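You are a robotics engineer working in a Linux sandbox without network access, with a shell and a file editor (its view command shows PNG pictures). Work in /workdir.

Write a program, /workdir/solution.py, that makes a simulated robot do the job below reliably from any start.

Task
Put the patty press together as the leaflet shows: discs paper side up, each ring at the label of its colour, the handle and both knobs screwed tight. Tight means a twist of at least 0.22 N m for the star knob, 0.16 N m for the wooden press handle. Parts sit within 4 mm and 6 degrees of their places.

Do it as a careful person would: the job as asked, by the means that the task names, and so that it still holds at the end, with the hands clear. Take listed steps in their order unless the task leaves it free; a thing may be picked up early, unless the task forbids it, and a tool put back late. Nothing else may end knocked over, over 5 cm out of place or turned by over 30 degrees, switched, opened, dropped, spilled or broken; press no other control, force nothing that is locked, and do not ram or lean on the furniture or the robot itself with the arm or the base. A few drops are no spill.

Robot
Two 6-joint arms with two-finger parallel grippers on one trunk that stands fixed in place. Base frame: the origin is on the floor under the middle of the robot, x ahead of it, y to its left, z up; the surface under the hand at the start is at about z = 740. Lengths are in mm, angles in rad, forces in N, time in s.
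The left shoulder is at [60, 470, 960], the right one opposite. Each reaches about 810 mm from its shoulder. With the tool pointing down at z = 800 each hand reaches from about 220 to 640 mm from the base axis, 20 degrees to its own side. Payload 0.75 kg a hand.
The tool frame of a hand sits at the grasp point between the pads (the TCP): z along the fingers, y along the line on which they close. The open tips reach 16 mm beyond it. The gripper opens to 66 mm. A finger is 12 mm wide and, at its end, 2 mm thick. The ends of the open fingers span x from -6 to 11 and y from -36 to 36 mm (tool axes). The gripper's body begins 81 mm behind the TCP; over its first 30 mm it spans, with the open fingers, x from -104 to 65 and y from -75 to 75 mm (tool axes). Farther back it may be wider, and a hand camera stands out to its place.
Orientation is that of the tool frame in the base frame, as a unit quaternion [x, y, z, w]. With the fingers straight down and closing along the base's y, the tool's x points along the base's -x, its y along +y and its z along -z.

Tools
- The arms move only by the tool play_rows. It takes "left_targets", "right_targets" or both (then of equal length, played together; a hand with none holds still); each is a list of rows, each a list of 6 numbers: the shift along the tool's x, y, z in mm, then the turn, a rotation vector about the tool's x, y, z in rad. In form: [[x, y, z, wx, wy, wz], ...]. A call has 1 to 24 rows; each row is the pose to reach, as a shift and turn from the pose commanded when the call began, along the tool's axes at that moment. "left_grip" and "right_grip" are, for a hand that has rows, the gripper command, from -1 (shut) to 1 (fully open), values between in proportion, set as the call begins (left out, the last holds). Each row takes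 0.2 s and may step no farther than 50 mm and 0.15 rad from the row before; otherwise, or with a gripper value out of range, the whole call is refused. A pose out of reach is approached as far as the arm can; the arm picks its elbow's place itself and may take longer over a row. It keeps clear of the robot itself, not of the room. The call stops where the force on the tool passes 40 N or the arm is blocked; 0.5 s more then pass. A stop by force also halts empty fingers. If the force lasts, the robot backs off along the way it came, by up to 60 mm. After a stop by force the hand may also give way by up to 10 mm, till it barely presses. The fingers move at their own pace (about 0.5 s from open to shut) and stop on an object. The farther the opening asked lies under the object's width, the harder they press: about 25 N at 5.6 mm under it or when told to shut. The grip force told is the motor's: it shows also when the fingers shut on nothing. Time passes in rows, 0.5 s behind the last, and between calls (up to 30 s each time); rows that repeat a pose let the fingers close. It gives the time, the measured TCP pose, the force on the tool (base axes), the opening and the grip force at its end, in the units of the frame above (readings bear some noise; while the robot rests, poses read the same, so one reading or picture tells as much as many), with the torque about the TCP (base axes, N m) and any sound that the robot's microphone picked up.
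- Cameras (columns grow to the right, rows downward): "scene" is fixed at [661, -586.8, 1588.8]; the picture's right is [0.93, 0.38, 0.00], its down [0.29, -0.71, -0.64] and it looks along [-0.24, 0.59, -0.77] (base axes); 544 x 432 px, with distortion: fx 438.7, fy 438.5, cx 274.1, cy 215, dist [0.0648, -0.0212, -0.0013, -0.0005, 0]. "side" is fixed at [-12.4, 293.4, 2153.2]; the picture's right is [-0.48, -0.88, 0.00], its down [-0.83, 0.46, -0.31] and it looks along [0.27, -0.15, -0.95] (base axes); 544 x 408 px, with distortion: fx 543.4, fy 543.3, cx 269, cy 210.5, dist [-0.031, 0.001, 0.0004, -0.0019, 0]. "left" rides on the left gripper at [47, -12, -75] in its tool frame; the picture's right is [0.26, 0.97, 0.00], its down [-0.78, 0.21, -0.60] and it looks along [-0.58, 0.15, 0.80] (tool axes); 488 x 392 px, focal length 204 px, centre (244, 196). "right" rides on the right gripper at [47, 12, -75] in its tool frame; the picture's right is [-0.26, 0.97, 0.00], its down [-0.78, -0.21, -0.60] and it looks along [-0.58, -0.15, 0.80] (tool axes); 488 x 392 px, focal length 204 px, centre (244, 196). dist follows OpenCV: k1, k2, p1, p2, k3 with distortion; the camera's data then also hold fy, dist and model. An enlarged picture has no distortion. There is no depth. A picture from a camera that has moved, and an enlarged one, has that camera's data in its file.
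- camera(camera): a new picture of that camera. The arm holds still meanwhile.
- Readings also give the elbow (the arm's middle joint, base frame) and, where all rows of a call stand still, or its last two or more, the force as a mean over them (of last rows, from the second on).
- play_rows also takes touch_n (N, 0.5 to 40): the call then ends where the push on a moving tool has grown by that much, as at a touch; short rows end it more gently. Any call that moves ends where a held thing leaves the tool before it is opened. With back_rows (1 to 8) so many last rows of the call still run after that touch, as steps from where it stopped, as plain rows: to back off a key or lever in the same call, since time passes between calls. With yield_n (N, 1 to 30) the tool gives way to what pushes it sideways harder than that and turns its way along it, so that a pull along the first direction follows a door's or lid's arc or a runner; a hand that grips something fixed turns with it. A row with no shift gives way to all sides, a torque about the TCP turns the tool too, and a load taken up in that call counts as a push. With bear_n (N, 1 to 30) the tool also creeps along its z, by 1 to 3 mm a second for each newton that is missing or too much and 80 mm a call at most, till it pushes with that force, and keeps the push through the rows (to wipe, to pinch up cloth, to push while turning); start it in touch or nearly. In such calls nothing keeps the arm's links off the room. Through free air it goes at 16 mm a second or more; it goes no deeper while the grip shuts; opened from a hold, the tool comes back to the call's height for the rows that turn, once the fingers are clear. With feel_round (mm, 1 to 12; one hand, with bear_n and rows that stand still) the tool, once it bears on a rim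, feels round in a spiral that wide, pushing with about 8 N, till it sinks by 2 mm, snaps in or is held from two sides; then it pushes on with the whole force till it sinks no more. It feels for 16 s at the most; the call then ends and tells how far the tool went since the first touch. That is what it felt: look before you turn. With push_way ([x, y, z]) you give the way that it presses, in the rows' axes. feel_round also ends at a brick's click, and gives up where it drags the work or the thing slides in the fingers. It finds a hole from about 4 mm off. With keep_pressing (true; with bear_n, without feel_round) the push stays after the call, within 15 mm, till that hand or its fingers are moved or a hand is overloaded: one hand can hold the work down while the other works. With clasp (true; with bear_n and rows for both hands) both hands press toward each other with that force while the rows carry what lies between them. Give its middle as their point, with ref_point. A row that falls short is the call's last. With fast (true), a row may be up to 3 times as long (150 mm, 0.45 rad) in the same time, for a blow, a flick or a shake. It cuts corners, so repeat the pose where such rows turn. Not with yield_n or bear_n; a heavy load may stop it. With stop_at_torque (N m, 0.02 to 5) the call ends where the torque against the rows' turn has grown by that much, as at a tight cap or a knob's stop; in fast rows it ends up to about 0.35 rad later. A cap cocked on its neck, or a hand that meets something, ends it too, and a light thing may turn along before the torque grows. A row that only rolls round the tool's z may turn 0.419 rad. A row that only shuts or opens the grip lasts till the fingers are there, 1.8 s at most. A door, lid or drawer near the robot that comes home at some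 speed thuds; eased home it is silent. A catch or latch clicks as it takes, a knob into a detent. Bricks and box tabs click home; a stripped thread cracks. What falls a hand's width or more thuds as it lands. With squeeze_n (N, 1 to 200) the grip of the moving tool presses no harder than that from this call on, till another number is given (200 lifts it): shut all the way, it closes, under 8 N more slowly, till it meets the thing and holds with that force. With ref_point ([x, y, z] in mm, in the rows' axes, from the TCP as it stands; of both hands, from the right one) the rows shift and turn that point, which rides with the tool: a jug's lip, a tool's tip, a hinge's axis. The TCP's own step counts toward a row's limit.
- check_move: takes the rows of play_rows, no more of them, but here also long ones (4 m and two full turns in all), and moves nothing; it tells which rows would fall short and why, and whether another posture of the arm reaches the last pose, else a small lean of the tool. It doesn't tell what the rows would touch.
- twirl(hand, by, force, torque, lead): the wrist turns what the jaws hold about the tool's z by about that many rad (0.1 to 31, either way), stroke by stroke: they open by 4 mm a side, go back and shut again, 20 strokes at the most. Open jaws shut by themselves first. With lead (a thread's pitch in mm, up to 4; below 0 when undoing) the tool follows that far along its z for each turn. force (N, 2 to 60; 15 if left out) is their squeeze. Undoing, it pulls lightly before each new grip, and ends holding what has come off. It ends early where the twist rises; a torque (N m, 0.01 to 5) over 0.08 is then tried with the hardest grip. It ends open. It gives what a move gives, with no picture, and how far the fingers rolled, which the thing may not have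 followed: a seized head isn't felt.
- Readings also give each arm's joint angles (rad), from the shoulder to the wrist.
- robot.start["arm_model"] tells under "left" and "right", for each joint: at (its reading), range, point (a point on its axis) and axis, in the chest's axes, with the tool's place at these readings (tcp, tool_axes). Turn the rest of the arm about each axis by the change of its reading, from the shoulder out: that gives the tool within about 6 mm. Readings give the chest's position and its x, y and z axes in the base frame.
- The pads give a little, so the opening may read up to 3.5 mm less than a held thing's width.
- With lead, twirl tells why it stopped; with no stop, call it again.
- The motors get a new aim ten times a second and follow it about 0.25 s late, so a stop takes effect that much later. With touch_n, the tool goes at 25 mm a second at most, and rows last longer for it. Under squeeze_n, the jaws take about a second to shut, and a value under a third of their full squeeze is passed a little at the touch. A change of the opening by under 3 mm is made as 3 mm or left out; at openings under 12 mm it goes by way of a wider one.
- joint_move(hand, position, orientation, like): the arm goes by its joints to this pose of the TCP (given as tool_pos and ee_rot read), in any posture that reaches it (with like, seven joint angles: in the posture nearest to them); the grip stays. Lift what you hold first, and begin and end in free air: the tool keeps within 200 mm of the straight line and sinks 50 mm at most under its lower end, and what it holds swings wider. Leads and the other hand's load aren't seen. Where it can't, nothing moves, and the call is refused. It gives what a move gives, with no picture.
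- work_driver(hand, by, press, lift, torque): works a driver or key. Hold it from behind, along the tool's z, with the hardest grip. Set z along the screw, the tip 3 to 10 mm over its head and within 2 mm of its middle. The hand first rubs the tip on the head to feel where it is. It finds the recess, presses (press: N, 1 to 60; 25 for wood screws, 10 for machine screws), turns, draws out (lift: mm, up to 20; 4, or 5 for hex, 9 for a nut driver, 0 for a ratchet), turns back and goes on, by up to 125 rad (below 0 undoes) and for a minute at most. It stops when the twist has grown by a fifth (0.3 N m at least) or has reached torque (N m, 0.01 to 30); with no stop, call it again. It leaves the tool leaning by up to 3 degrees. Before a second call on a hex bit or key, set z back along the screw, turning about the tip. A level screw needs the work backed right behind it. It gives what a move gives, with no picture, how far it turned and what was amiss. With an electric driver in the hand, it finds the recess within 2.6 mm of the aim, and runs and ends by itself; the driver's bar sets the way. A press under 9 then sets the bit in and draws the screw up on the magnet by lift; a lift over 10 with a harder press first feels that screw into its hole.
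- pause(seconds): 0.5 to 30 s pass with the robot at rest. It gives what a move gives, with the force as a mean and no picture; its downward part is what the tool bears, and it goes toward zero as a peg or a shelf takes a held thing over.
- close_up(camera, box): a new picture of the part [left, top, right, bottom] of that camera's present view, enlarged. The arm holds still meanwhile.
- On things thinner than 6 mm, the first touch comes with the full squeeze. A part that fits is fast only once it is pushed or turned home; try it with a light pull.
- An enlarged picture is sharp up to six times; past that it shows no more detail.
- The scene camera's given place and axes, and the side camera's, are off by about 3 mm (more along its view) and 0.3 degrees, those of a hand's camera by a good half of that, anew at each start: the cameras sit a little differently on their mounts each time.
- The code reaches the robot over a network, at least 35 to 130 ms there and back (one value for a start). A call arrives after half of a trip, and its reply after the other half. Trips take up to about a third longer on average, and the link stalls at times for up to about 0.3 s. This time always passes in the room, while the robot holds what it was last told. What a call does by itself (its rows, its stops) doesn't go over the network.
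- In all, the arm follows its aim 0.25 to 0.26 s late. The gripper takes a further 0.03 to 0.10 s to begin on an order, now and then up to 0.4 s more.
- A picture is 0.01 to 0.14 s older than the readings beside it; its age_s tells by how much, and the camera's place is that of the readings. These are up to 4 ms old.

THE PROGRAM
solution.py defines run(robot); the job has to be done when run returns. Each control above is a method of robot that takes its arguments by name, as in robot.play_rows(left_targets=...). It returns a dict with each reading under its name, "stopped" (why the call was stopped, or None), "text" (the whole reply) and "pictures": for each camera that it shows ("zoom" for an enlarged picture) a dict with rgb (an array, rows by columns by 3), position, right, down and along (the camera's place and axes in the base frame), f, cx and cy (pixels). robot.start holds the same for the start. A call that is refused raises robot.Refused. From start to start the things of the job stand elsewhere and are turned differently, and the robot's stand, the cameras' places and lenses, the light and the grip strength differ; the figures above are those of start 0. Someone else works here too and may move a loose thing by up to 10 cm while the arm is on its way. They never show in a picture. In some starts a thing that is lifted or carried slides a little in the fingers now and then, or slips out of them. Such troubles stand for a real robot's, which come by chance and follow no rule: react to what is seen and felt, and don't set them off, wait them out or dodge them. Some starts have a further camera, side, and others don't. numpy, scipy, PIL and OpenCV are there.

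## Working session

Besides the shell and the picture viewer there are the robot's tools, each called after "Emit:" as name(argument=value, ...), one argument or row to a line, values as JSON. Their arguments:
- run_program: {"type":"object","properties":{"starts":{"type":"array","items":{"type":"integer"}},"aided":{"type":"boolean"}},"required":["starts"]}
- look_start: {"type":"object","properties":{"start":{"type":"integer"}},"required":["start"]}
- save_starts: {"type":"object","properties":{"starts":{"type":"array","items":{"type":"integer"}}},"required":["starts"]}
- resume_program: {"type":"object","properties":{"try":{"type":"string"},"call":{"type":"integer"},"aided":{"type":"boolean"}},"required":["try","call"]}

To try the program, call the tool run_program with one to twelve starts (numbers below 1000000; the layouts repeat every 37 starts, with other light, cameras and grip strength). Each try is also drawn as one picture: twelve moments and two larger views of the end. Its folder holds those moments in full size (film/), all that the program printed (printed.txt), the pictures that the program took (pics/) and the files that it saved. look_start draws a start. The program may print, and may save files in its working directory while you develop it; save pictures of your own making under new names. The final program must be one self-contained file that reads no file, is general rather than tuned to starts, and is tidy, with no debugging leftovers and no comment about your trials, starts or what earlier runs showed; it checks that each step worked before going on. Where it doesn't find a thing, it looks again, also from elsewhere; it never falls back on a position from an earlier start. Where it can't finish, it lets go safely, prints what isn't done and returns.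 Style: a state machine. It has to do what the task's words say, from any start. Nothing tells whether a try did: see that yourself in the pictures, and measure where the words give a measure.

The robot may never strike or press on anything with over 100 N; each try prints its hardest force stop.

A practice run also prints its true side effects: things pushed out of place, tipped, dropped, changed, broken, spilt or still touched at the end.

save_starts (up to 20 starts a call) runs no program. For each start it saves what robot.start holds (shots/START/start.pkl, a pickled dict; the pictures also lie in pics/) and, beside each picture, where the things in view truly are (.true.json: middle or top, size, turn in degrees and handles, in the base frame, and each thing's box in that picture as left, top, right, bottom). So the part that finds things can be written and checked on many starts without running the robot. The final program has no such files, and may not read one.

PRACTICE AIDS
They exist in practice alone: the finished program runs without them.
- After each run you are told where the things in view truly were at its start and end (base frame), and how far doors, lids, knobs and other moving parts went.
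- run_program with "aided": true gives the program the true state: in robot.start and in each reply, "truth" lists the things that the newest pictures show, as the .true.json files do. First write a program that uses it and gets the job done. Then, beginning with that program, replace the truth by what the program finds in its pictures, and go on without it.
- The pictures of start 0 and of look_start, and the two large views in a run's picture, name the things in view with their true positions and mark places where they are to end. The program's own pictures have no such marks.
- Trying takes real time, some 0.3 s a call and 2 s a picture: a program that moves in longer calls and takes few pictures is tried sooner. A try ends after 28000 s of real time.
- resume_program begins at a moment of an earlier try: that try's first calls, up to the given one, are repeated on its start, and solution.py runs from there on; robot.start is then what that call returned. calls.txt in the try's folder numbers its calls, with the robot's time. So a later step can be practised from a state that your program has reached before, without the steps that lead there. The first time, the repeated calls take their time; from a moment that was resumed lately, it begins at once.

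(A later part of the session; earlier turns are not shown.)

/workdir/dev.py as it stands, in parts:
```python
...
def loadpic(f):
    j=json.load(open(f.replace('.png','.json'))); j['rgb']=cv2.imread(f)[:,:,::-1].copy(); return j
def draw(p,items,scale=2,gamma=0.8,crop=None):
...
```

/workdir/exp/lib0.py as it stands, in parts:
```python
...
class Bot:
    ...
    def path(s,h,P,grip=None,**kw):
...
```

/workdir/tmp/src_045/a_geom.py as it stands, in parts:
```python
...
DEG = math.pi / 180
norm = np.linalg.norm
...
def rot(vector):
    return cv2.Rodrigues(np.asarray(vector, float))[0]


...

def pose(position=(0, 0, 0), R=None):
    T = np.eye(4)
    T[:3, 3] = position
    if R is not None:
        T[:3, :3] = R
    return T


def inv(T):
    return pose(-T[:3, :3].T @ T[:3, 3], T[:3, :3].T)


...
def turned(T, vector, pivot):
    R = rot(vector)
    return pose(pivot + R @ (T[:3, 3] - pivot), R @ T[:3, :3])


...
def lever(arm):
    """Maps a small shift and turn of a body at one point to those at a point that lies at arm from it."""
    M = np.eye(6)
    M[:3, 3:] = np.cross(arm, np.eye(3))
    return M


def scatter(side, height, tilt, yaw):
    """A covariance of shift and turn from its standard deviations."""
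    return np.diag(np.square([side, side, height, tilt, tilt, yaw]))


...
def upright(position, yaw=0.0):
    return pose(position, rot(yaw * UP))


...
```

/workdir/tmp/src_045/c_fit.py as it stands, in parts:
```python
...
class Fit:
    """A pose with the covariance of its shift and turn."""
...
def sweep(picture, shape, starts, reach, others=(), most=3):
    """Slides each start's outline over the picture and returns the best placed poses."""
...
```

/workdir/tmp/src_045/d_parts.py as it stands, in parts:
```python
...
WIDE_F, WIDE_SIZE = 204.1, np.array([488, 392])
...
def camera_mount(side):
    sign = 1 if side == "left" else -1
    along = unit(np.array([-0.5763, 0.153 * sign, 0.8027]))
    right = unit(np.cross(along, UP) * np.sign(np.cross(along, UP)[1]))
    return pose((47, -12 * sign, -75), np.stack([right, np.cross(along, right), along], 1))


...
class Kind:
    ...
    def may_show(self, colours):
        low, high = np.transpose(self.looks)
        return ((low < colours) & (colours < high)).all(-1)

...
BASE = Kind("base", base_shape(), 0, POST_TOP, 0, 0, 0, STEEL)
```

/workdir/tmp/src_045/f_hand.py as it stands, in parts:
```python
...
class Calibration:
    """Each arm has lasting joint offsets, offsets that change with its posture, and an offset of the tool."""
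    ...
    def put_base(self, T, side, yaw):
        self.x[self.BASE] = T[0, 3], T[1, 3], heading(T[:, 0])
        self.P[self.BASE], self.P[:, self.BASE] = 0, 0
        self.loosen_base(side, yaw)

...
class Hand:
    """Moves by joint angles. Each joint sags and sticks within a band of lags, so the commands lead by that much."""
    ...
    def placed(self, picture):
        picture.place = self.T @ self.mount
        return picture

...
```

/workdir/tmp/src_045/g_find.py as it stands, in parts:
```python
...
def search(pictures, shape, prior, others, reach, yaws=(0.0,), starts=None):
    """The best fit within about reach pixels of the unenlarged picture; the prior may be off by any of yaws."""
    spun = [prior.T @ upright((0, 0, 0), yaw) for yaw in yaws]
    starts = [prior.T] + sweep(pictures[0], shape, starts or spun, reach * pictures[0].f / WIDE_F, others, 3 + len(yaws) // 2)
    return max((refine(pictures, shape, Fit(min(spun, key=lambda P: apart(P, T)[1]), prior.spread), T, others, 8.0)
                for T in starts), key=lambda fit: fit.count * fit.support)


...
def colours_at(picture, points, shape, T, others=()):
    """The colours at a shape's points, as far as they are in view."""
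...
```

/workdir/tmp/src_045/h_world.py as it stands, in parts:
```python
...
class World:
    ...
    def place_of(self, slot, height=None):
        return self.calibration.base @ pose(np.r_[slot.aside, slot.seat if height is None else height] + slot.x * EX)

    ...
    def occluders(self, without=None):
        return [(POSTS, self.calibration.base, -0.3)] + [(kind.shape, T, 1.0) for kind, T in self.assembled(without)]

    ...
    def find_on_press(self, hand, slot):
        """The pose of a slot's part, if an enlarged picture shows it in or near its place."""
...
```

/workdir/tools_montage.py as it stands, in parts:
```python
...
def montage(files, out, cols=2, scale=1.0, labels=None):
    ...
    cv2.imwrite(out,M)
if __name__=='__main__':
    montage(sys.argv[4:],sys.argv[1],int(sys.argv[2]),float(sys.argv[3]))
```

View /workdir/tmp/m1.png

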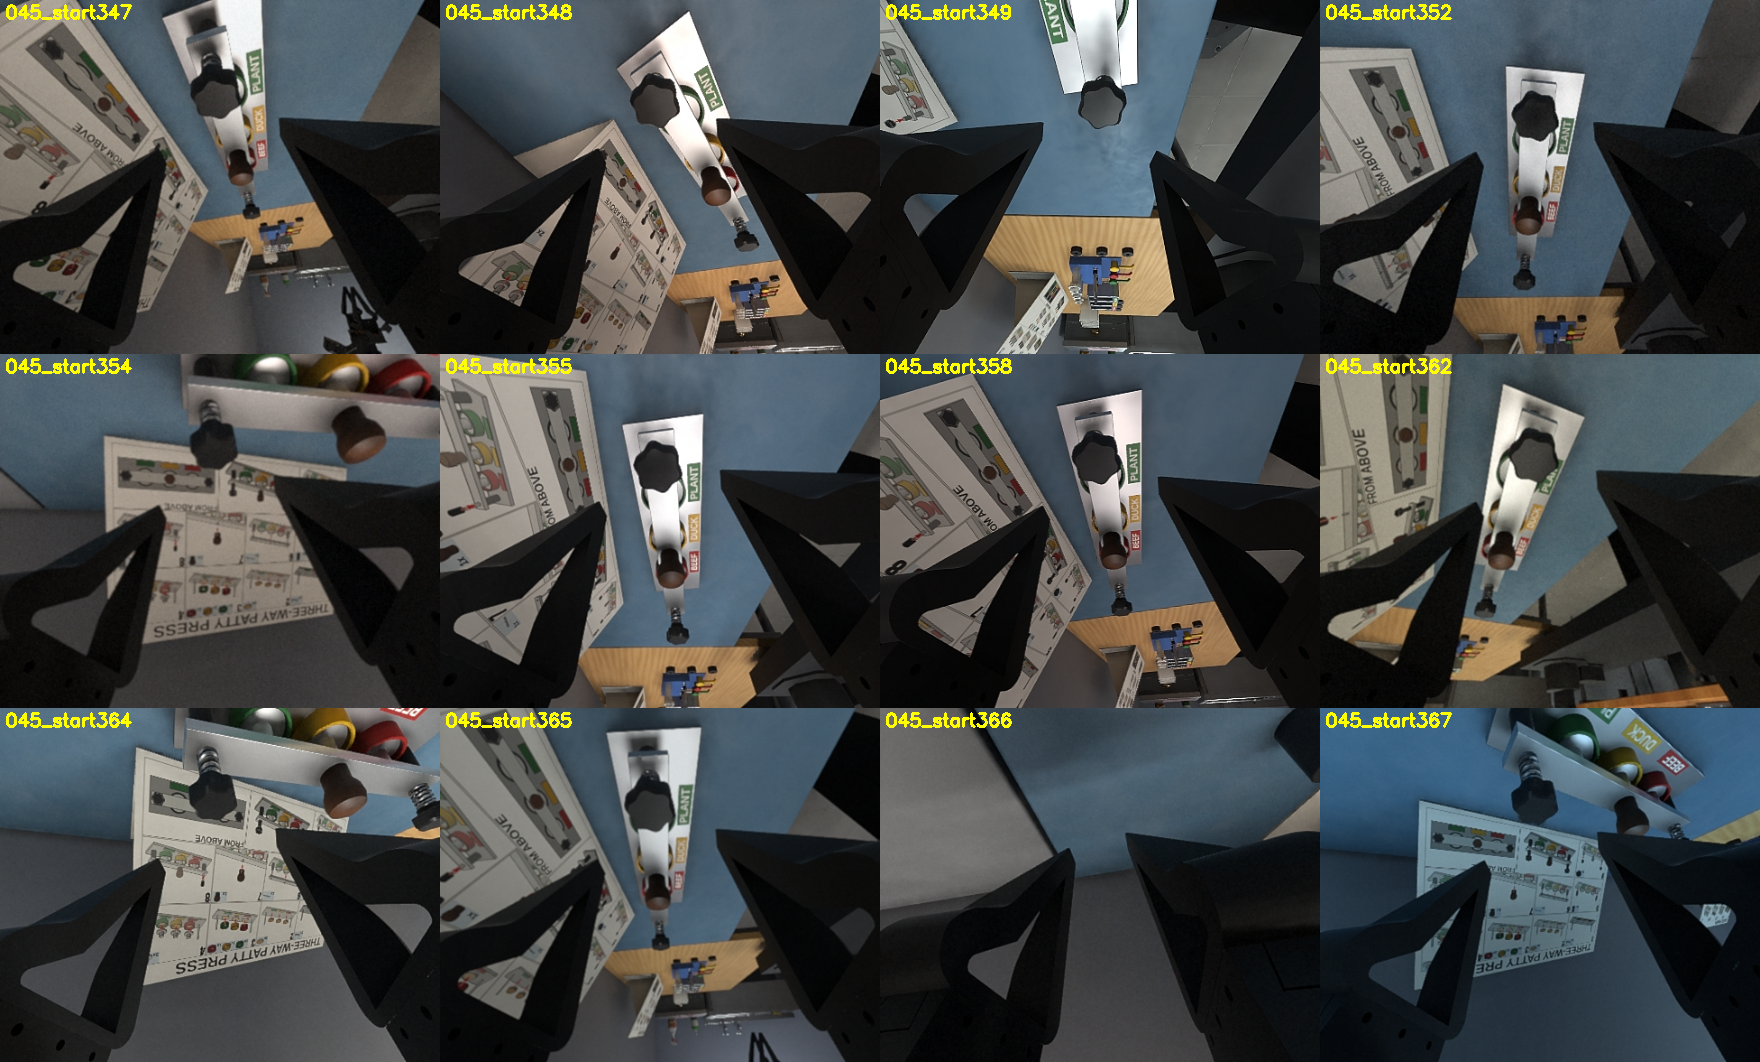

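```bash
cd /workdir && python3 - <<'E'
import glob,cv2,numpy as np,os
num=lambda f:int(os.path.basename(f).split('_')[0])
fs=sorted([f for f in glob.glob('runs/045_start366/pics/*.png') if 824<=num(f)<=865],key=num)
ims=[]
for f in fs:
    im=cv2.resize(cv2.imread(f),(390,313)); cv2.putText(im,os.path.basename(f)[:-4],(5,18),0,.6,(0,255,255),2); ims.append(im)
while len(ims)%5: ims.append(ims[0]*0)
cv2.imwrite('tmp/m.png',np.vstack([np.hstack(ims[i:i+5]) for i in range(0,len(ims),5)]))
E
cat src/d_parts.py | sed -n 1,140p; cat src/g_find.py | sed -n 1,70p; sed -n 800,850p runs/045_start366/calls.txt | tr '\n' ';'
```

```text
# ---------------------------------------------------------------------------
# The parts, the leaflet and the gripper
# ---------------------------------------------------------------------------

TABLE = 740.0
REGION = np.array([(150, -700), (900, 700)])
PLATE, PIN_X, PIN_TOP = 14.0, 78.0, 4.6
POST_X, SHOULDER, POST_TOP = 137.0, 88.0, 100.0     # a post is wider below its shoulder than on its thread
TINTS = {"red": unit(np.array([2.0, -1, -1])), "yellow": unit(np.array([1.0, 0.4, -1.4])),
         "green": unit(np.array([-1.0, 1.4, -0.4]))}
LIGHTER = unit(np.ones(3))
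LABEL_X, LABEL_Y = dict(zip(TINTS, (-PIN_X, 0.0, PIN_X))), -44.0


def base_shape():
    """Its origin is on the plate at the middle pin; x runs from the red label to the green one."""
    shape = Shape().box((-159.2, -55, -PLATE), (159.2, 39, 0)).rectangle(-159.2, 159.2, -55, 39, 0, spacing=4)
    for colour, x in LABEL_X.items():
        shape.rectangle(x - 28, x + 28, LABEL_Y - 9.2, LABEL_Y + 9.2, 0, tint=-TINTS[colour], spacing=2.5)
        shape.tube(0, 3.6, 0, PIN_TOP, x).circle(2.6, PIN_TOP, x, 12, weight=0.4).circle(3.6, 0, x, 16, weight=0.4)
    for x in (-POST_X, POST_X):
        shape.tube(0, 4.9, 0, POST_TOP, x).flank(4.9, 3, 4.9, SHOULDER, x, spacing=3)
        shape.circle(4.9, 0, x, 16, weight=0.5).circle(3.9, POST_TOP, x, 16, weight=0.5)
    return shape


def disc_shape():
    return (Shape().tube(0, 25.2, 0, 7.7).tube(0, 23.9, 0, 9).flank(25.25, 0, 25.25, 7.7)
            .circle(23.5, 9).circle(25.25, 7.7).circle(25.25, 0))


def ring_shape():
    return (Shape().tube(26, 29.5, 1, 25).tube(27, 29.5, 0, 26).flank(29.5, 0, 29.5, 26)
            .circle(29.5, 26).circle(29.5, 0).circle(27, 26).circle(26, 25).circle(26, 1))


def follower_shape():
    return (Shape().tube(0, 25, 0, 8.8).tube(0, 12, 0, 35).tube(0, 11, 0, 36)
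            .flank(25.25, 1.2, 25.25, 9).flank(12, 11, 12, 35).circle(25.25, 9).circle(25.25, 1.2)
            .circle(12, 11, count=36).circle(12, 35, count=36).circle(11, 36, count=36))


def sleeve_shape():
    return (Shape().tube(5.65, 11, 0, 45.1).tube(6.65, 11, 0, 46).flank(11, 0, 11, 46).circle(11, 0, count=36)
            .circle(10.95, 46, count=36).circle(6.65, 46, count=36).circle(5.65, 45.1, count=36))


def spring_shape():
    """Six turns of wire, which end on its x axis; the ridges of the top turn and those outside stand out."""
    turns = np.arange(6 * 14 + 1) / 14
    heights = np.interp(turns, (0, 0.8, 5.2, 6), (1.5, 2.48, 27.52, 28.5))
    shape, path = Shape(), np.array([7.77 * level(2 * math.pi * t) + z * UP for t, z in zip(turns, heights)])
    corners = shape.wire(path, 1.5, -0.13)
    for turn, middle, starts, ends in zip(turns, path, corners, corners[1:]):
        for a, b in zip(starts, ends):
            if turn >= 5 or norm(a[:2]) > 7.2:
                shape.line(a, b, a - middle, 1.0 if turn >= 5 else 3.0, weight=1.0 if turn >= 5 else 0.4)
    shape.rows = [np.vstack(shape.rows)]
    return shape


def far_spring_shape():
    """The spring as it looks where its coils can't be told apart."""
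    shape = Shape().tube(7.2, 8.9, 0, 26).flank(9.2, 1, 9.2, 26, weight=0.6).circle(9.2, 1.3, count=24, weight=0.6)
    angle = -(np.arange(36)[:, None] + 0.5) * 10 * DEG
    out = np.hstack([np.cos(angle), np.sin(angle), 0 * angle])
    for radius, z in ((6.1, 28.7), (6.85, 29.8), (8.35, 29.8), (9.1, 28.7)):
        shape.edge(radius * out + (z + 0.5 * angle) * UP, np.cross(UP, out), out)
    return shape


def knob_shape():
    """A lobe lies on its x axis."""
    shape = Shape().tube(0, 16.2, 9, 20.8).tube(0, 13.6, 9, 24).tube(0, 8, 0, 9)
    angle = np.arange(72)[:, None] * 5 * DEG
    out = np.hstack([np.cos(angle), np.sin(angle), 0 * angle])
    for mean, wave, z in ((14.8, 1.2, 24), (17.6, 1.4, 20.8), (17.6, 1.4, 9)):
        radius = mean + wave * np.cos(6 * angle)
        shape.edge(radius * out + z * UP, unit(radius * np.cross(UP, out) - 6 * wave * np.sin(6 * angle) * out), out)
    return shape


def handle_shape():
    """Its origin is at the narrow end, where the thread is."""
    profile = [(13.12, 0), (13.15, 16.3), (17.17, 26.4), (18.2, 36.5), (16.2, 44.6), (9.0, 48.7)]
    shape = Shape().circle(5.2, 0, count=16).circle(*profile[0], count=36).circle(*profile[-1], count=24, weight=0.15)
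    shape.circle(*profile[-2], count=36, weight=0.4).circle(*profile[-3], count=36, weight=0.2)
    for low, high in zip(profile, profile[1:]):
        shape.flank(*low, *high, spacing=1.5)
        radii, heights = np.linspace(low, high, 4).T
        for k in range(3):
            shape.tube(0, radii[k:k + 2].min(), *heights[k:k + 2])
    return shape


def bar_shape():
    """It has a hole for each post, and a stud for the handle."""
    shape = Shape().box((-154.6, -16.6, 0), (154.6, 16.6, 12))
    shape.rectangle(-154.6, 154.6, -16.6, 16.6, 12).rectangle(-155, 155, -17, 17, 0.4, weight=0.5)
    shape.circle(6.25, 12, -POST_X, 36).circle(6.25, 12, POST_X, 36)
    return shape.tube(0, 3.9, 12, 23).flank(3.9, 12, 3.9, 22.5).circle(3.2, 23.5, count=16).circle(3.9, 12, count=16)


def leaflet_shape():
    """The sheet; its origin is the middle of its lower edge, and x points through it to the back."""
    shape = Shape().box((0, -210, 0), (2, 210, 297))
    for a, b, across in (((-210, 0), (210, 0), -UP), ((-210, 297), (210, 297), UP),
                         ((-210, 0), (-210, 297), -EY), ((210, 0), (210, 297), EY)):
        shape.line((0, *a), (0, *b), across, spacing=8, tint=-unit(np.array([2.0, 1, 0])))
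    return shape


def fingertip_shape(width):
    """The edges by which the fingertips stand out in the hand's own camera."""
    shape = Shape()
    for sign in (1, -1):
        near, far, outer, far_root, near_root = (
            (x, sign * (width / 2 + y), z) for x, y, z in
            ((8.3, -0.07, 15.7), (-1.56, -0.07, 15.7), (8.3, 1.65, 15.7), (-11.9, 2.75, -14), (14.2, 14.8, -14)))
        shape.line(near, far, UP - sign * EY, 0.8, tint=LIGHTER).line(near, outer, UP, 0.6, tint=LIGHTER)
        shape.line(far, far_root, -EX - sign * EY, 1.5, tint=LIGHTER)
        shape.line(outer, near_root, EX + sign * EY, 1.5, tint=LIGHTER)
    return shape


def finger_hulls(width):
    """Corners of the convex pieces of both fingers, in tool axes."""
    blade = [(8.6, -0.3, 16), (8.6, 2, 16), (-1.9, -0.3, 16), (-1.9, 2, 16),
             (-25.5, 6.2, -55), (21, 6, -50), (21.5, 27, -45), (-21, 27, -45), (-25.5, 27, -55)]
    root = [(x, y, z) for y in (5, 27) for x, z in
            ((20, -43), (26, -44), (30, -48), (31, -54), (26, -60), (26, -80), (-22, -80), (-22, -55))]
    return [(np.array(hull, float) + (0, width / 2, 0)) * (1, sign, 1) for hull in (blade, root) for sign in (1, -1)]


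def finger_skin(width):
    """Points on the outer faces of the fingers, in tool axes."""
    z = np.r_[15.7:-30:-3.5, -34:-72:-7]
    marks = (-50, -14, 15.7)
    low, high, thick = (np.interp(z, marks, ends) for ends in ((-25, -11.9, -1.6), (28, 14.2, 8.3), (27, 14.8, 1.7)))

# ---------------------------------------------------------------------------
# Finding things in pictures
# ---------------------------------------------------------------------------

class Chart:
    """The directions of a picture's edges, laid flat on a level plane."""

    def __init__(self, picture, height, coarse=1.0):
        eye = picture.place[:3, 3]
        self.cell = coarse * (eye[2] - height) / 190
        reach = 1.7 * (eye[2] - height)
        self.origin = np.maximum(eye[:2] - reach, REGION[0])
        xs, ys = map(np.arange, self.origin, np.minimum(eye[:2] + reach, REGION[1]), [self.cell] * 2)
        pixels = picture.project(np.stack(np.broadcast_arrays(xs, ys[:, None], height), -1))
        flat = picture.sample(pixels, cv2.GaussianBlur(picture.smooth, (0, 0), 0.4 * coarse))
        dx, dy = (cv2.Sobel(flat, cv2.CV_32F, *d, scale=0.125) for d in ((1, 0), (0, 1)))
        share = picture.shows(pixels, 2) / ((dx * dx + dy * dy).sum(2) + 25)
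        self.fields = [cv2.GaussianBlur((f.sum(2) * share).astype(np.float32), (0, 0), 0.6)
                       for f in (dx * dx - dy * dy, 2 * dx * dy)]

    def match(self, points, tangents):
        """How well edge points, given from a middle, fit at each cell."""
        cells = np.round(points[:, :2] / self.cell).astype(int)
        half = np.abs(cells).max(0)
        angle = 2 * np.arctan2(tangents[:, 0], -tangents[:, 1])
        score = 0
        for field, part in zip(self.fields, (np.cos(angle), np.sin(angle))):
            kernel = np.zeros(2 * half[::-1] + 1, np.float32)
            np.add.at(kernel, tuple((cells + half).T[::-1]), part / len(cells))
            score = score + cv2.filter2D(field, -1, kernel, borderType=cv2.BORDER_CONSTANT)
        return score


chart_of = functools.lru_cache(maxsize=12)(Chart)


def guesses(picture, shape, rest, yaws, height, most, coarse, least):
    """Poses, rest shifted and turned by one of yaws, at which the edges near a height seem to be in the picture."""
    eye = apply(inv(rest), rest[:3, 3] + 3000 * UP)
    rows = shape.edges(eye)
    rows = rows[~shape.hides(rows[:, :3], eye) & (np.abs(apply(rest, rows[:, :3])[:, 2] - height) < 5)]
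    chart = chart_of(picture, height, coarse)
    poses = [upright((0, 0, 0), yaw) @ rest for yaw in yaws]
    scores = np.array([chart.match(apply(T, rows[:, :3]), rows[:, 3:6] @ T[:3, :3].T) for T in poses])
    best = scores.max(0)
    window = np.ones((2 * round(8 / chart.cell) + 1,) * 2)
    peaks = sorted(np.argwhere((best > least) & (best >= cv2.dilate(best, window))), key=lambda p: -best[tuple(p)])
    return [shifted(poses[scores[:, row, column].argmax()], (*(chart.origin + chart.cell * np.array([column, row])), 0))
            for row, column in peaks[:most]]


def search(pictures, shape, prior, others, reach, yaws=(0.0,), starts=None):
    """The best fit within about reach pixels of the unenlarged picture; the prior may be off by any of yaws."""
    spun = [prior.T @ upright((0, 0, 0), yaw) for yaw in yaws]
    starts = [prior.T] + sweep(pictures[0], shape, starts or spun, reach * pictures[0].f / WIDE_F, others, 3 + len(yaws) // 2)
    return max((refine(pictures, shape, Fit(min(spun, key=lambda P: apart(P, T)[1]), prior.spread), T, others, 8.0)
                for T in starts), key=lambda fit: fit.count * fit.support)


def colours_in(picture, pixels):
    """Brightness, warmth and greenness against the table's, for an array of rows of pixels."""
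    red, green, blue = np.log((picture.sample(pixels) + 4) / picture.table).transpose(2, 0, 1)
    return np.stack([(red + green + blue) / 3, red - blue, green - (red + blue) / 2], -1)


def colours_at(picture, points, shape, T, others=()):
    """The colours at a shape's points, as far as they are in view."""
    points = apply(T, points)
    for solid, place, margin in [(shape, T, -0.3), *others]:
800 918.5 s camera;801 918.7 s close_up;802 919.7 s camera;803 928.4 s play_rows;804 932.2 s play_rows;805 933.0 s joint_move;806 938.5 s play_rows;807 939.5 s play_rows;808 940.4 s joint_move;809 940.5 s camera;810 943.5 s close_up;811 947.1 s play_rows;812 948.0 s joint_move;813 948.1 s camera;814 953.3 s play_rows;815 954.1 s joint_move;816 954.2 s camera;817 959.7 s play_rows;818 960.5 s joint_move;819 960.7 s camera;820 966.0 s play_rows;821 966.8 s joint_move;822 966.9 s camera;823 972.7 s play_rows;824 973.5 s joint_move;825 973.6 s camera;826 979.0 s play_rows;827 979.8 s joint_move;828 979.9 s camera;829 985.2 s play_rows;830 986.1 s joint_move;831 986.2 s camera;832 993.6 s play_rows;833 994.5 s joint_move;834 1000.0 s play_rows;835 1001.5 s play_rows;836 1002.4 s joint_move;837 1002.5 s camera;838 1006.0 s joint_move;839 1009.2 s play_rows;840 1010.0 s joint_move;841 1010.2 s camera;842 1015.5 s play_rows;843 1016.3 s joint_move;844 1016.5 s camera;845 1022.0 s play_rows;846 1022.9 s joint_move;847 1023.0 s camera;848 1028.0 s play_rows;849 1028.9 s joint_move;850 1029.0 s camera;
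```

View /workdir/tmp/m.png

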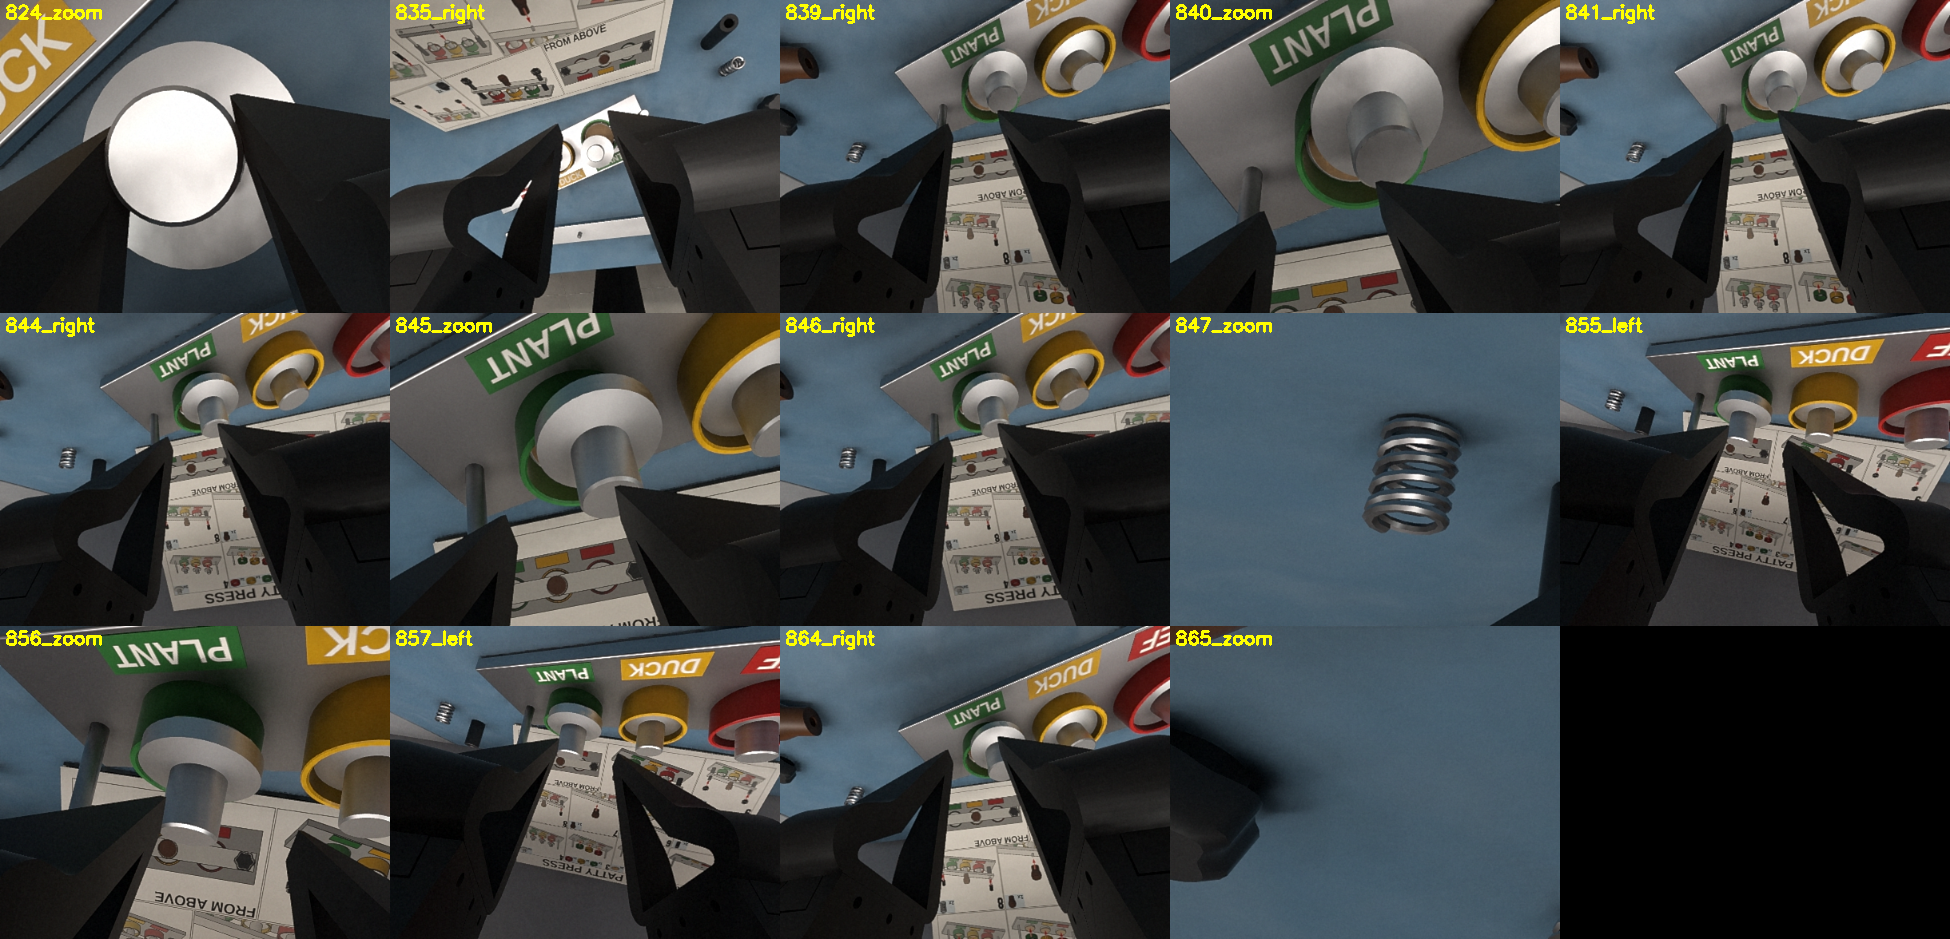

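```bash
cd /workdir && cat src/c_fit.py; sed -n 140,203p src/d_parts.py; grep -l find_on_press exp/*.py
cat > exp/fp.py <<'E'
from dev import *
import time
class Fake:
    def __init__(s,side,wide,zoom,width):
        s.side,s.width,s.mount=side,width,camera_mount(side); s.zoom=zoom
        s.T=pose(wide['position'],Rotation.from_matrix(np.array([wide['right'],wide['down'],wide['along']]).T).as_matrix())@inv(s.mount)
    picture=Hand.picture; placed=Hand.placed
    def look_at(s,*a): return s.picture(s.zoom)
def case(run,wide,zoom,nfilled,base,width=30):
    side=wide.split('_')[1]; W,Z=(loadpic(f'runs/{run}/pics/{n}.png') for n in (wide,zoom))
    h=Fake(side,W,Z,width); w=World(Calibration()); w.calibration.put_base(base,1,.01)
    for s in w.slots[:nfilled]: s.height=s.seat
    p=h.placed(h.picture(W)); B=w.calibration.base
    M=lever(B[:3,3]-p.place[:3,3]); prior=Fit(B,M@scatter(6,6,.05,.05)@M.T)
    starts=[turned(B,r*DEG*p.place[:3,2],p.place[:3,3]) for r in (-6,-3,0,3,6)]
    f=search([p],BASE.shape,prior,w.occluders(),30,starts=starts)
    for _ in range(2):
        h.T=B@inv(f.T)@h.T; p=h.placed(h.picture(W)); f=search([p],BASE.shape,prior,w.occluders(),5)
    h.T=B@inv(f.T)@h.T
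    return h,w,f
if __name__=='__main__':
    base=upright((545.3,5.3,754),-77.5*DEG); true=upright((541,-65,780),0); ims=[]
    for a,b in (('839_right','840_zoom'),('844_right','845_zoom'),('855_left','856_zoom')):
        h,w,f=case('045_start366',a,b,8,base); slot=w.slots[8]; t=time.time()
        T=w.find_on_press(h,slot); print(a,'base %.2f'%f.support,None if T is None else T[:3,3],'%.1fs'%(time.time()-t))
        p=h.placed(h.look_at()); o=w.occluders(slot); k=slot.kind
        fit=search([p],k.shape,Fit(true,scatter(4,6,.15,.3)),o,4)
        print('   from truth',fit.T[:3,3],'score %.2f sure %.2f count %.0f shown %.2f tint %.2f'%(fit.score,k.sure,fit.count,fit.shown,k.may_show(colours_at(p,k.skin,k.shape,fit.T,o)).mean()))
        ims.append(draw(p,[(k.shape,fit.T,o)],1))
    montage(ims,'tmp/m.png',3,1,['a','b','c'])
E
./py exp/fp.py
```

```text
# ---------------------------------------------------------------------------
# Fitting a shape to pictures
# ---------------------------------------------------------------------------

class Picture:
    """A picture of a hand's camera; `place` is the camera's pose in the frame that fits are made in."""

    def __init__(self, data, place):
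        self.f, self.middle = float(data["f"]), np.array([data["cx"], data["cy"]], float) - 0.5
        self.rgb, self.place = np.ascontiguousarray(data["rgb"]), place
        self.size = np.array(self.rgb.shape[1::-1])
        self.smooth = cv2.GaussianBlur(self.rgb.astype(np.float32), (0, 0), 0.7)
        self.covered = np.zeros(self.rgb.shape[:2], np.uint8)

    def table(self):
        """The colour of the blue table top in this picture's light."""
        colours = self.smooth[::4, ::4][self.covered[::4, ::4] == 0] + 4
        blue = (colours[:, 2] > 1.17 * colours[:, 0]) & (colours[:, 1] > 1.08 * colours[:, 0]) & (colours[:, 2] > 40)
        return np.median(colours[blue], axis=0) if blue.sum() > 50 else np.array([85.0, 108.0, 125.0])

    def project(self, points):
        local = apply(inv(self.place), points)
        return self.middle + self.f * local[..., :2] / np.maximum(local[..., 2:], 1e-3)

    def rays(self, pixels):
        flat = (np.asarray(pixels, float) - self.middle) / self.f
        return np.concatenate([flat, np.ones_like(flat[..., :1])], -1) @ self.place[:3, :3].T

    def shows(self, pixels, border=3):
        inside = ((pixels >= border) & (pixels <= self.size - 1 - border)).all(-1)
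        spot = np.clip(np.round(pixels), 0, self.size - 1).astype(int)
        return inside & (self.covered[spot[..., 1], spot[..., 0]] == 0)

    def sample(self, pixels, image=None):
        pixels = np.clip(pixels, -1e4, 1e4).astype(np.float32)
        return cv2.remap(self.smooth if image is None else image, pixels[..., 0], pixels[..., 1],
                         cv2.INTER_LINEAR, borderMode=cv2.BORDER_REPLICATE)

    def cover(self, points):
        """Masks what lies behind the convex hull of points."""
        points = points[(points - self.place[:3, 3]) @ self.place[:3, 2] > 2]
        if len(points):
            corners = np.clip(self.project(points), -8000, 8000).astype(np.int32)
            cv2.fillConvexPoly(self.covered, cv2.convexHull(corners), 1)


class Outline:
    """The edge points of a shape that one picture can show, with their directions in the picture."""

    def __init__(self, picture, shape, T, others=()):
        eye = picture.place[:3, 3]
        own_eye = apply(inv(T), eye)
        rows = shape.edges(own_eye)
        points = apply(T, rows[:, :3])
        keep = ~shape.hides(rows[:, :3], own_eye)
        self.whole = rows[keep, 12].sum()
        keep &= picture.shows(picture.project(points)) & ((points - eye) @ picture.place[:3, 2] > 15)
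        for other, place, margin in others:
            back = inv(place)
            keep &= ~other.hides(apply(back, points), apply(back, eye), margin)
        rows, points = rows[keep], points[keep]
        self.picture, self.local, self.tint, self.weight = picture, rows[:, :3], rows[:, 9:12], rows[:, 12]
        self.pixels = picture.project(points)
        self.along = unit(picture.project(points + 0.1 * rows[:, 3:6] @ T[:3, :3].T) - self.pixels)
        normal = self.along[:, ::-1] * (1, -1)
        outward = picture.project(points + 0.1 * rows[:, 6:9] @ T[:3, :3].T) - self.pixels
        self.normal = normal * np.where((normal * outward).sum(1) < 0, -1, 1)[:, None]

    def contrast(self, rise):
        """How well changes of colour per pixel, a row for each point, suit its edge."""
        size = norm(rise, axis=-1)
        tinted = np.abs(self.tint).sum(1) > 0
        wanted = np.einsum("nsc,nc->ns", rise, self.tint)
        return size, np.where(tinted[:, None], np.clip(3 * wanted, 0, size), size)

    def candidates(self, reach, most=4):
        """Offsets along the normals at which the picture has edges, and the edges' worth."""
        steps = np.arange(-reach - 1.5, reach + 1.6, 0.5)
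        spots = self.pixels[:, None] + steps[:, None] * self.normal[:, None]
        profile = sum(self.picture.sample(spots + k * self.along[:, None]) for k in (-1.5, -0.5, 0.5, 1.5)) / 4
        size, suits = self.contrast(profile[:, 2:] - profile[:, :-2])
        before, here, after = size[:, :-2], size[:, 1:-1], size[:, 2:]
        peak = (here >= before) & (here > after) & self.picture.shows(spots[:, 2:-2], 1)
        worth = np.where(peak, np.maximum(suits[:, 1:-1] - 1.5, 0), 0)
        worth = worth / (worth + 6) * (0.25 + 0.75 * here / np.maximum(here, cv2.dilate(here, np.ones((1, 13))) + 1e-6))
        offset = steps[2:-2] + 0.25 * (before - after) / np.minimum(before - 2 * here + after, -1e-6)
        best = np.argsort(-worth * np.exp(-(steps[2:-2] / (1.5 * reach)) ** 2), axis=1)[:, :most]
        return np.take_along_axis(offset, best, 1), np.take_along_axis(worth, best, 1)

    def slopes(self, T):
        """Change of each point's offset per shift and turn of the shape."""
        points = apply(T, self.local)
        axes = self.picture.place[:3, :3]
        local = (points - self.picture.place[:3, 3]) @ axes
        depth = local[:, 2:]
        grad = np.hstack([self.normal, -(self.normal * local[:, :2]).sum(1, keepdims=True) / depth])
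        grad = (self.picture.f * grad / depth) @ axes.T
        return np.hstack([grad, np.cross(points - T[:3, 3], grad)])


@dataclass
class Fit:
    """A pose with the covariance of its shift and turn."""
    T: np.ndarray
    spread: np.ndarray
    support: float = 0.0    # share of the edge points in view that lie on an edge of the picture
    count: float = 0.0      # number of those
    shown: float = 0.0      # share of the edge points that are in view
    weakest: float = 0.0    # the support among the points that pin it in the level direction that has least
    moved: np.ndarray = None    # shift and turn from the prior

    @property
    def score(self):
        return min(self.support, self.weakest + 0.15)


DAMPING = np.diag([0, 0, 0, 1500, 1500, 1500])


def refine(pictures, shape, prior, start=None, others=(), reach=6.0):
    """Moves the shape from start (else from the prior fit) till its edges lie on the pictures' edges."""
    stiffness = np.linalg.inv(prior.spread)
    T = prior.T if start is None else start
    widest = min(p.f for p in pictures)
    for wide in [w for w in (reach, reach / 2, reach / 4) if w > 2.5] + [2.5, 2.0]:
        outlines = [o for o in (Outline(p, shape, T, others) for p in pictures) if len(o.local)]
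        if sum(len(o.local) for o in outlines) < 8:
            return Fit(prior.T, prior.spread)
        scales = [(o.picture.f / widest if wide > 2.5 else 1.0) for o in outlines]
        found = [o.candidates(round(2 * wide * s) / 2) for o, s in zip(outlines, scales)]
        for blur in (0.6, 0.45, 0.35, 0.3):
            normal, pull = stiffness.copy(), -stiffness @ change(prior.T, T)
            met = []
            for outline, scale, (offset, worth) in zip(outlines, scales, found):
                moved = ((outline.picture.project(apply(T, outline.local)) - outline.pixels) * outline.normal).sum(1)
                miss = offset - moved[:, None]
                width = blur * wide * scale
                belief = worth * np.exp(-0.5 * (miss / width) ** 2)
                share = belief / (belief.sum(1, keepdims=True) + 0.15) * outline.weight[:, None]
                slopes = outline.slopes(T)
                noise = 4 * width ** 2
                normal += (slopes * share.sum(1)[:, None]).T @ slopes / noise
                pull += slopes.T @ (share * miss).sum(1) / noise
                met.append(belief.max(1) > 0.08)
            T = changed(T, np.linalg.solve(normal + DAMPING, pull))
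    met, weights = np.concatenate(met), np.concatenate([o.weight for o in outlines])
    pins = unit(np.vstack([o.slopes(T)[:, :2] for o in outlines]))
    shares = np.linalg.eigvals(np.linalg.solve((pins.T * weights) @ pins + np.eye(2), (pins.T * weights * met) @ pins))
    return Fit(T, np.linalg.inv(normal), weights @ met / weights.sum(), weights @ met,
               weights.sum() / sum(o.whole for o in outlines), shares.real.min(), change(prior.T, T))


def sweep(picture, shape, starts, reach, others=(), most=3):
    """Slides each start's outline over the picture and returns the best placed poses."""
    rises = [cv2.Sobel(picture.smooth, cv2.CV_32F, *d, scale=0.125) for d in ((1, 0), (0, 1))]
    stride = max(1.5, reach / 14)
    rises = [cv2.GaussianBlur(r, (0, 0), stride / 2) * (0.5 + stride / 2) for r in rises]
    steps = np.arange(-reach, reach + 0.1, stride)
    shifts = np.stack(np.meshgrid(steps, steps), -1).reshape(-1, 2)
    found = []
    for T in starts:
        outline = Outline(picture, shape, T, others)
        if len(outline.local) < 8:
            continue
        every = slice(None, None, len(outline.local) // 160 + 1)
        outline.tint, weight, normal = outline.tint[every], outline.weight[every], outline.normal[every]
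        spots = outline.pixels[every, None] + shifts
        across = sum(picture.sample(spots, r) * normal[:, None, k, None] for k, r in enumerate(rises))
        suits = outline.contrast(across)[1]
        worth = np.where(picture.shows(spots, 1), suits / (suits + 8), 0.15)
        score = (weight @ worth / weight.sum()).reshape(len(steps), -1)
        score = (score * (score >= cv2.dilate(score, np.ones((5, 5))))).ravel()
        middle = outline.pixels.mean(0)
        for k in np.argsort(-score)[:most]:
            turn = swing(*unit(picture.rays([middle, middle + shifts[k]])))
            found.append((score[k], turned(T, turn, picture.place[:3, 3])))
    found.sort(key=lambda f: -f[0])
    return [T for _, T in found[:most]]

    low, high, thick = (np.interp(z, marks, ends) for ends in ((-25, -11.9, -1.6), (28, 14.2, 8.3), (27, 14.8, 1.7)))
    return np.array([(x0 + a * (x1 - x0), sign * (width / 2 + b * y), depth)
                     for depth, x0, x1, y in zip(z, low, high, thick) for sign in (1, -1)
                     for a, b in ((0, 0.3), (0, 1), (0.25, 1), (0.5, 1), (0.75, 1), (1, 1), (1, 0.3))])


POSTS = Shape().tube(0, 4.9, 0, POST_TOP, -POST_X).tube(0, 4.9, 0, POST_TOP, POST_X)
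GRIPPER_BODY = (Shape().box((-30, -77, -100), (30, 77, -72)).box((30, -34, -100), (67, 34, -71))
                .box((-111, -30, -152), (-30, 30, -94)).box((-38, -36, -240), (38, 36, -100)).skin(10.0))
WIDE_F, WIDE_SIZE = 204.1, np.array([488, 392])
BLANK = {"f": WIDE_F, "cx": WIDE_SIZE[0] / 2, "cy": WIDE_SIZE[1] / 2, "rgb": np.zeros((*WIDE_SIZE[::-1], 3), np.uint8)}


def camera_mount(side):
    sign = 1 if side == "left" else -1
    along = unit(np.array([-0.5763, 0.153 * sign, 0.8027]))
    right = unit(np.cross(along, UP) * np.sign(np.cross(along, UP)[1]))
    return pose((47, -12 * sign, -75), np.stack([right, np.cross(along, right), along], 1))


@dataclass(eq=False)
class Kind:
    """A kind of part. Its origin is at its foot, and z is up when it stands as it does in the press."""
    name: str
    shape: Shape
    radius: float
    height: float
    rim: float              # height of the edges that stand out from above
    grip: float             # height at which the pads take it
    width: float            # across the jaws
    looks: tuple            # ranges of brightness, warmth and greenness against the table
    yaws: tuple = (0.0,)    # turns about z that a search has to try
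    sure: float = 0.62      # score from which a fit in an enlarged picture is believed
    floor: float = 0.0      # height of what the fingertips have to stay over
    far: Shape = None       # its shape in wide pictures

    def __post_init__(self):
        self.skin, self.far = self.shape.skin(4.0), self.far or self.shape

    def may_show(self, colours):
        low, high = np.transpose(self.looks)
        return ((low < colours) & (colours < high)).all(-1)

    def fills(self, width):
        """Whether jaws that have shut to a width can have this part between them."""
        return abs(width - self.width) < min(7, 0.6 * self.width)


STEEL = ((-0.6, 1.5), (0.1, 0.52), (-0.12, 0.08))
DISC = Kind("disc", disc_shape(), 25, 9, 9, 5.5, 50, ((-0.1, 0.9), (0.45, 1.2), (-0.12, 0.12)))
RINGS = {colour: Kind(colour + " ring", ring_shape(), 29.5, 26, 26, 17, 59, looks) for colour, looks in (
    ("red", ((-1.4, 0.2), (0.45, 2.2), (-1.2, -0.2))),
    ("yellow", ((-1.1, 0.5), (0.6, 2.2), (0.03, 0.6))),
    ("green", ((-1.4, 0.2), (-0.3, 0.45), (0.14, 0.9))))}
FOLLOWER = Kind("follower", follower_shape(), 25, 36, 9, 26, 24, STEEL)
SLEEVE = Kind("sleeve", sleeve_shape(), 11, 46, 46, 33, 22, ((-1.8, -0.2), (-0.2, 0.35), (-0.1, 0.1)))
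BAR = Kind("bar", bar_shape(), 17, 24, 12, 18, 7.8, STEEL, sure=0.75, floor=12)
HANDLE = Kind("handle", handle_shape(), 18.2, 49, 37, 34, 36, ((-1.2, 0.3), (0.5, 1.5), (-0.25, 0.03)))
HANDLE_ENDS = replace(HANDLE, grip=24.3, width=48.7)    # the handle as the jaws meet it from end to end
SPRING = Kind("spring", spring_shape(), 9.3, 30, 29, 18, 18.5, ((-0.9, 1.0), (0.03, 0.45), (-0.1, 0.08)),
              tuple(np.arange(28) * math.pi / 14), 0.52, far=far_spring_shape())
KNOB = Kind("knob", knob_shape(), 19, 24, 21, 16, 33, ((-1.4, 0.0), (0.0, 0.42), (-0.1, 0.08)),
            tuple(np.arange(0, 60, 12) * DEG), 0.55)
BASE = Kind("base", base_shape(), 0, POST_TOP, 0, 0, 0, STEEL)
exp/onpress.py
839_right base 0.98 None 1.0s
   from truth [541.54 -64.53 780.35] score 0.90 sure 0.62 count 185 shown 0.97 tint 0.94
844_right base 0.88 None 1.0s
   from truth [542.04 -64.46 779.61] score 0.95 sure 0.62 count 188 shown 0.91 tint 0.82
855_left base 0.99 None 0.9s
   from truth [541.   -64.52 779.95] score 0.97 sure 0.62 count 174 shown 0.87 tint 0.80
```

```bash
cd /workdir && cat exp/onpress.py; cat > exp/fp2.py <<'E'
from exp.fp import *
base=upright((545.3,5.3,754),-77.5*DEG); true=upright((541,-65,780),0)
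for a,b in (('839_right','840_zoom'),('844_right','845_zoom'),('855_left','856_zoom')):
    h,w,f=case('045_start366',a,b,8,base); slot=w.slots[8]
    p=h.placed(h.look_at()); o=w.occluders(slot); k=slot.kind
    heights = np.linspace(slot.seat, slot.entry, 2 + int(slot.entry - slot.seat) // 14)
    places = [w.place_of(slot, height) for height in heights]
    tilts = np.array([(0, 0, 0), (1, 0, 0), (-1, 0, 0), (0, 1, 0), (0, -1, 0)]) * 0.2
    for name,st,most in (('all',[T @ pose(R=rot(t)) for T in places for t in tilts],30),('entry',[places[-1]],12)):
        ask=sweep(p,k.shape,st,40*p.f/WIDE_F,o,most)
        print(a,name,[(int(norm(T[:3,3]-true[:3,3])),round(float(search([p],k.shape,Fit(T,scatter(4,6,.15,.3)),o,4).score),2)) for T in ask])
E
./py exp/fp2.py
```

```text
import sys; sys.path.insert(0,'exp')
from lg import *
import itertools
rows=[]
for d in sorted(glob.glob('runs/03[01]_*')+glob.glob('runs/029_*')):
    if not os.path.exists(d+'/log.pkl'): continue
    L=Log(d[5:]); groups={}
    for k,f in enumerate(L.fits):
        if f['by'] in('find_on_press','<listcomp>') and L.pics[f['pics'][0][0]]['tag'].startswith('inspect'): groups.setdefault(f['pics'][0][0],[]).append(k)
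    for i,ks in groups.items():
        e=L.pics[i]; out=[]
        for k in ks:
            ps,kind,prior,others,f=L.fit(k)
            if f['support']<kind.sure-.05: continue
            g=refine(ps,kind.shape,prior,f['T'],others,2.5)
            m=apply(g.T,(0,0,kind.height/2)); c=[t for t in e['truth'] or [] if all(w in t['name'].split() for w in kind.name.split())]
            dist=min([norm(m-t['centre']) for t in c],default=99)
            pts=kind.skin[~kind.shape.hides(kind.skin,apply(inv(g.T),ps[0].place[:3,3]))]
            P=apply(g.T,pts); keep=np.ones(len(P),bool)
            for o,pl,mg in others: keep&=~o.hides(apply(inv(pl),P),apply(inv(pl),ps[0].place[:3,3]),mg)
            px=ps[0].project(P[keep]); px=px[ps[0].shows(px)]
            col=colours_in(ps[0],px[None])[0] if len(px) else np.zeros((1,3))
            out.append((g.support,'   fit%d %s sup %.2f weak %.2f n %3d shown %.2f  dist %3d  col %s share %.2f'%(k,kind.name,g.support,g.weakest,g.count,g.shown,dist,np.median(col,0),kind.may_show(col).mean())))
        if out:
            print(d[5:],'p%d'%i)
            for o in sorted(out)[::-1][:2]: print(o[1])
839_right all [(32, 0.34), (31, 0.4), (24, 0.4), (30, 0.39), (36, 0.35), (27, 0.35), (21, 0.41), (32, 0.3), (30, 0.37), (18, 0.38), (23, 0.29), (23, 0.41), (22, 0.38), (21, 0.38), (26, 0.4), (22, 0.35), (24, 0.39), (30, 0.37), (31, 0.43), (35, 0.33), (16, 0.4), (17, 0.34), (34, 0.38), (13, 0.44), (26, 0.41), (16, 0.42), (14, 0.3), (28, 0.42), (30, 0.34), (21, 0.34)]
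839_right entry [(21, 0.38), (10, 0.89), (12, 0.29), (15, 0.34), (20, 0.37), (54, 0.33), (46, 0.3), (28, 0.31), (27, 0.31), (22, 0.24), (26, 0.24), (36, 0.27)]
844_right all [(34, 0.36), (37, 0.36), (27, 0.44), (28, 0.55), (23, 0.48), (46, 0.35), (15, 0.5), (50, 0.39), (26, 0.44), (25, 0.36), (32, 0.39), (17, 0.45), (41, 0.41), (22, 0.41), (46, 0.37), (50, 0.48), (36, 0.36), (28, 0.41), (44, 0.38), (48, 0.37), (34, 0.33), (20, 0.33), (27, 0.33), (40, 0.33), (36, 0.36), (40, 0.38), (42, 0.4), (21, 0.49), (34, 0.41), (19, 0.4)]
844_right entry [(15, 0.96), (15, 0.41), (19, 0.32), (21, 0.4), (22, 0.38), (42, 0.35), (18, 0.43), (22, 0.31), (27, 0.3), (36, 0.29), (39, 0.38), (47, 0.38)]
855_left all [(40, 0.49), (38, 0.46), (27, 0.45), (23, 0.36), (41, 0.48), (28, 0.47), (40, 0.36), (40, 0.49), (41, 0.44), (35, 0.45), (38, 0.48), (38, 0.45), (23, 0.45), (37, 0.47), (39, 0.35), (27, 0.41), (23, 0.42), (35, 0.39), (37, 0.42), (38, 0.34), (19, 0.36), (19, 0.42), (41, 0.37), (19, 0.72), (41, 0.54), (23, 0.47), (39, 0.31), (32, 0.44), (20, 0.46), (44, 0.46)]
855_left entry [(20, 0.46), (19, 0.57), (32, 0.46), (29, 0.43), (32, 0.42), (26, 0.38), (40, 0.53), (25, 0.44), (30, 0.33), (22, 0.29), (29, 0.42), (39, 0.56)]
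```

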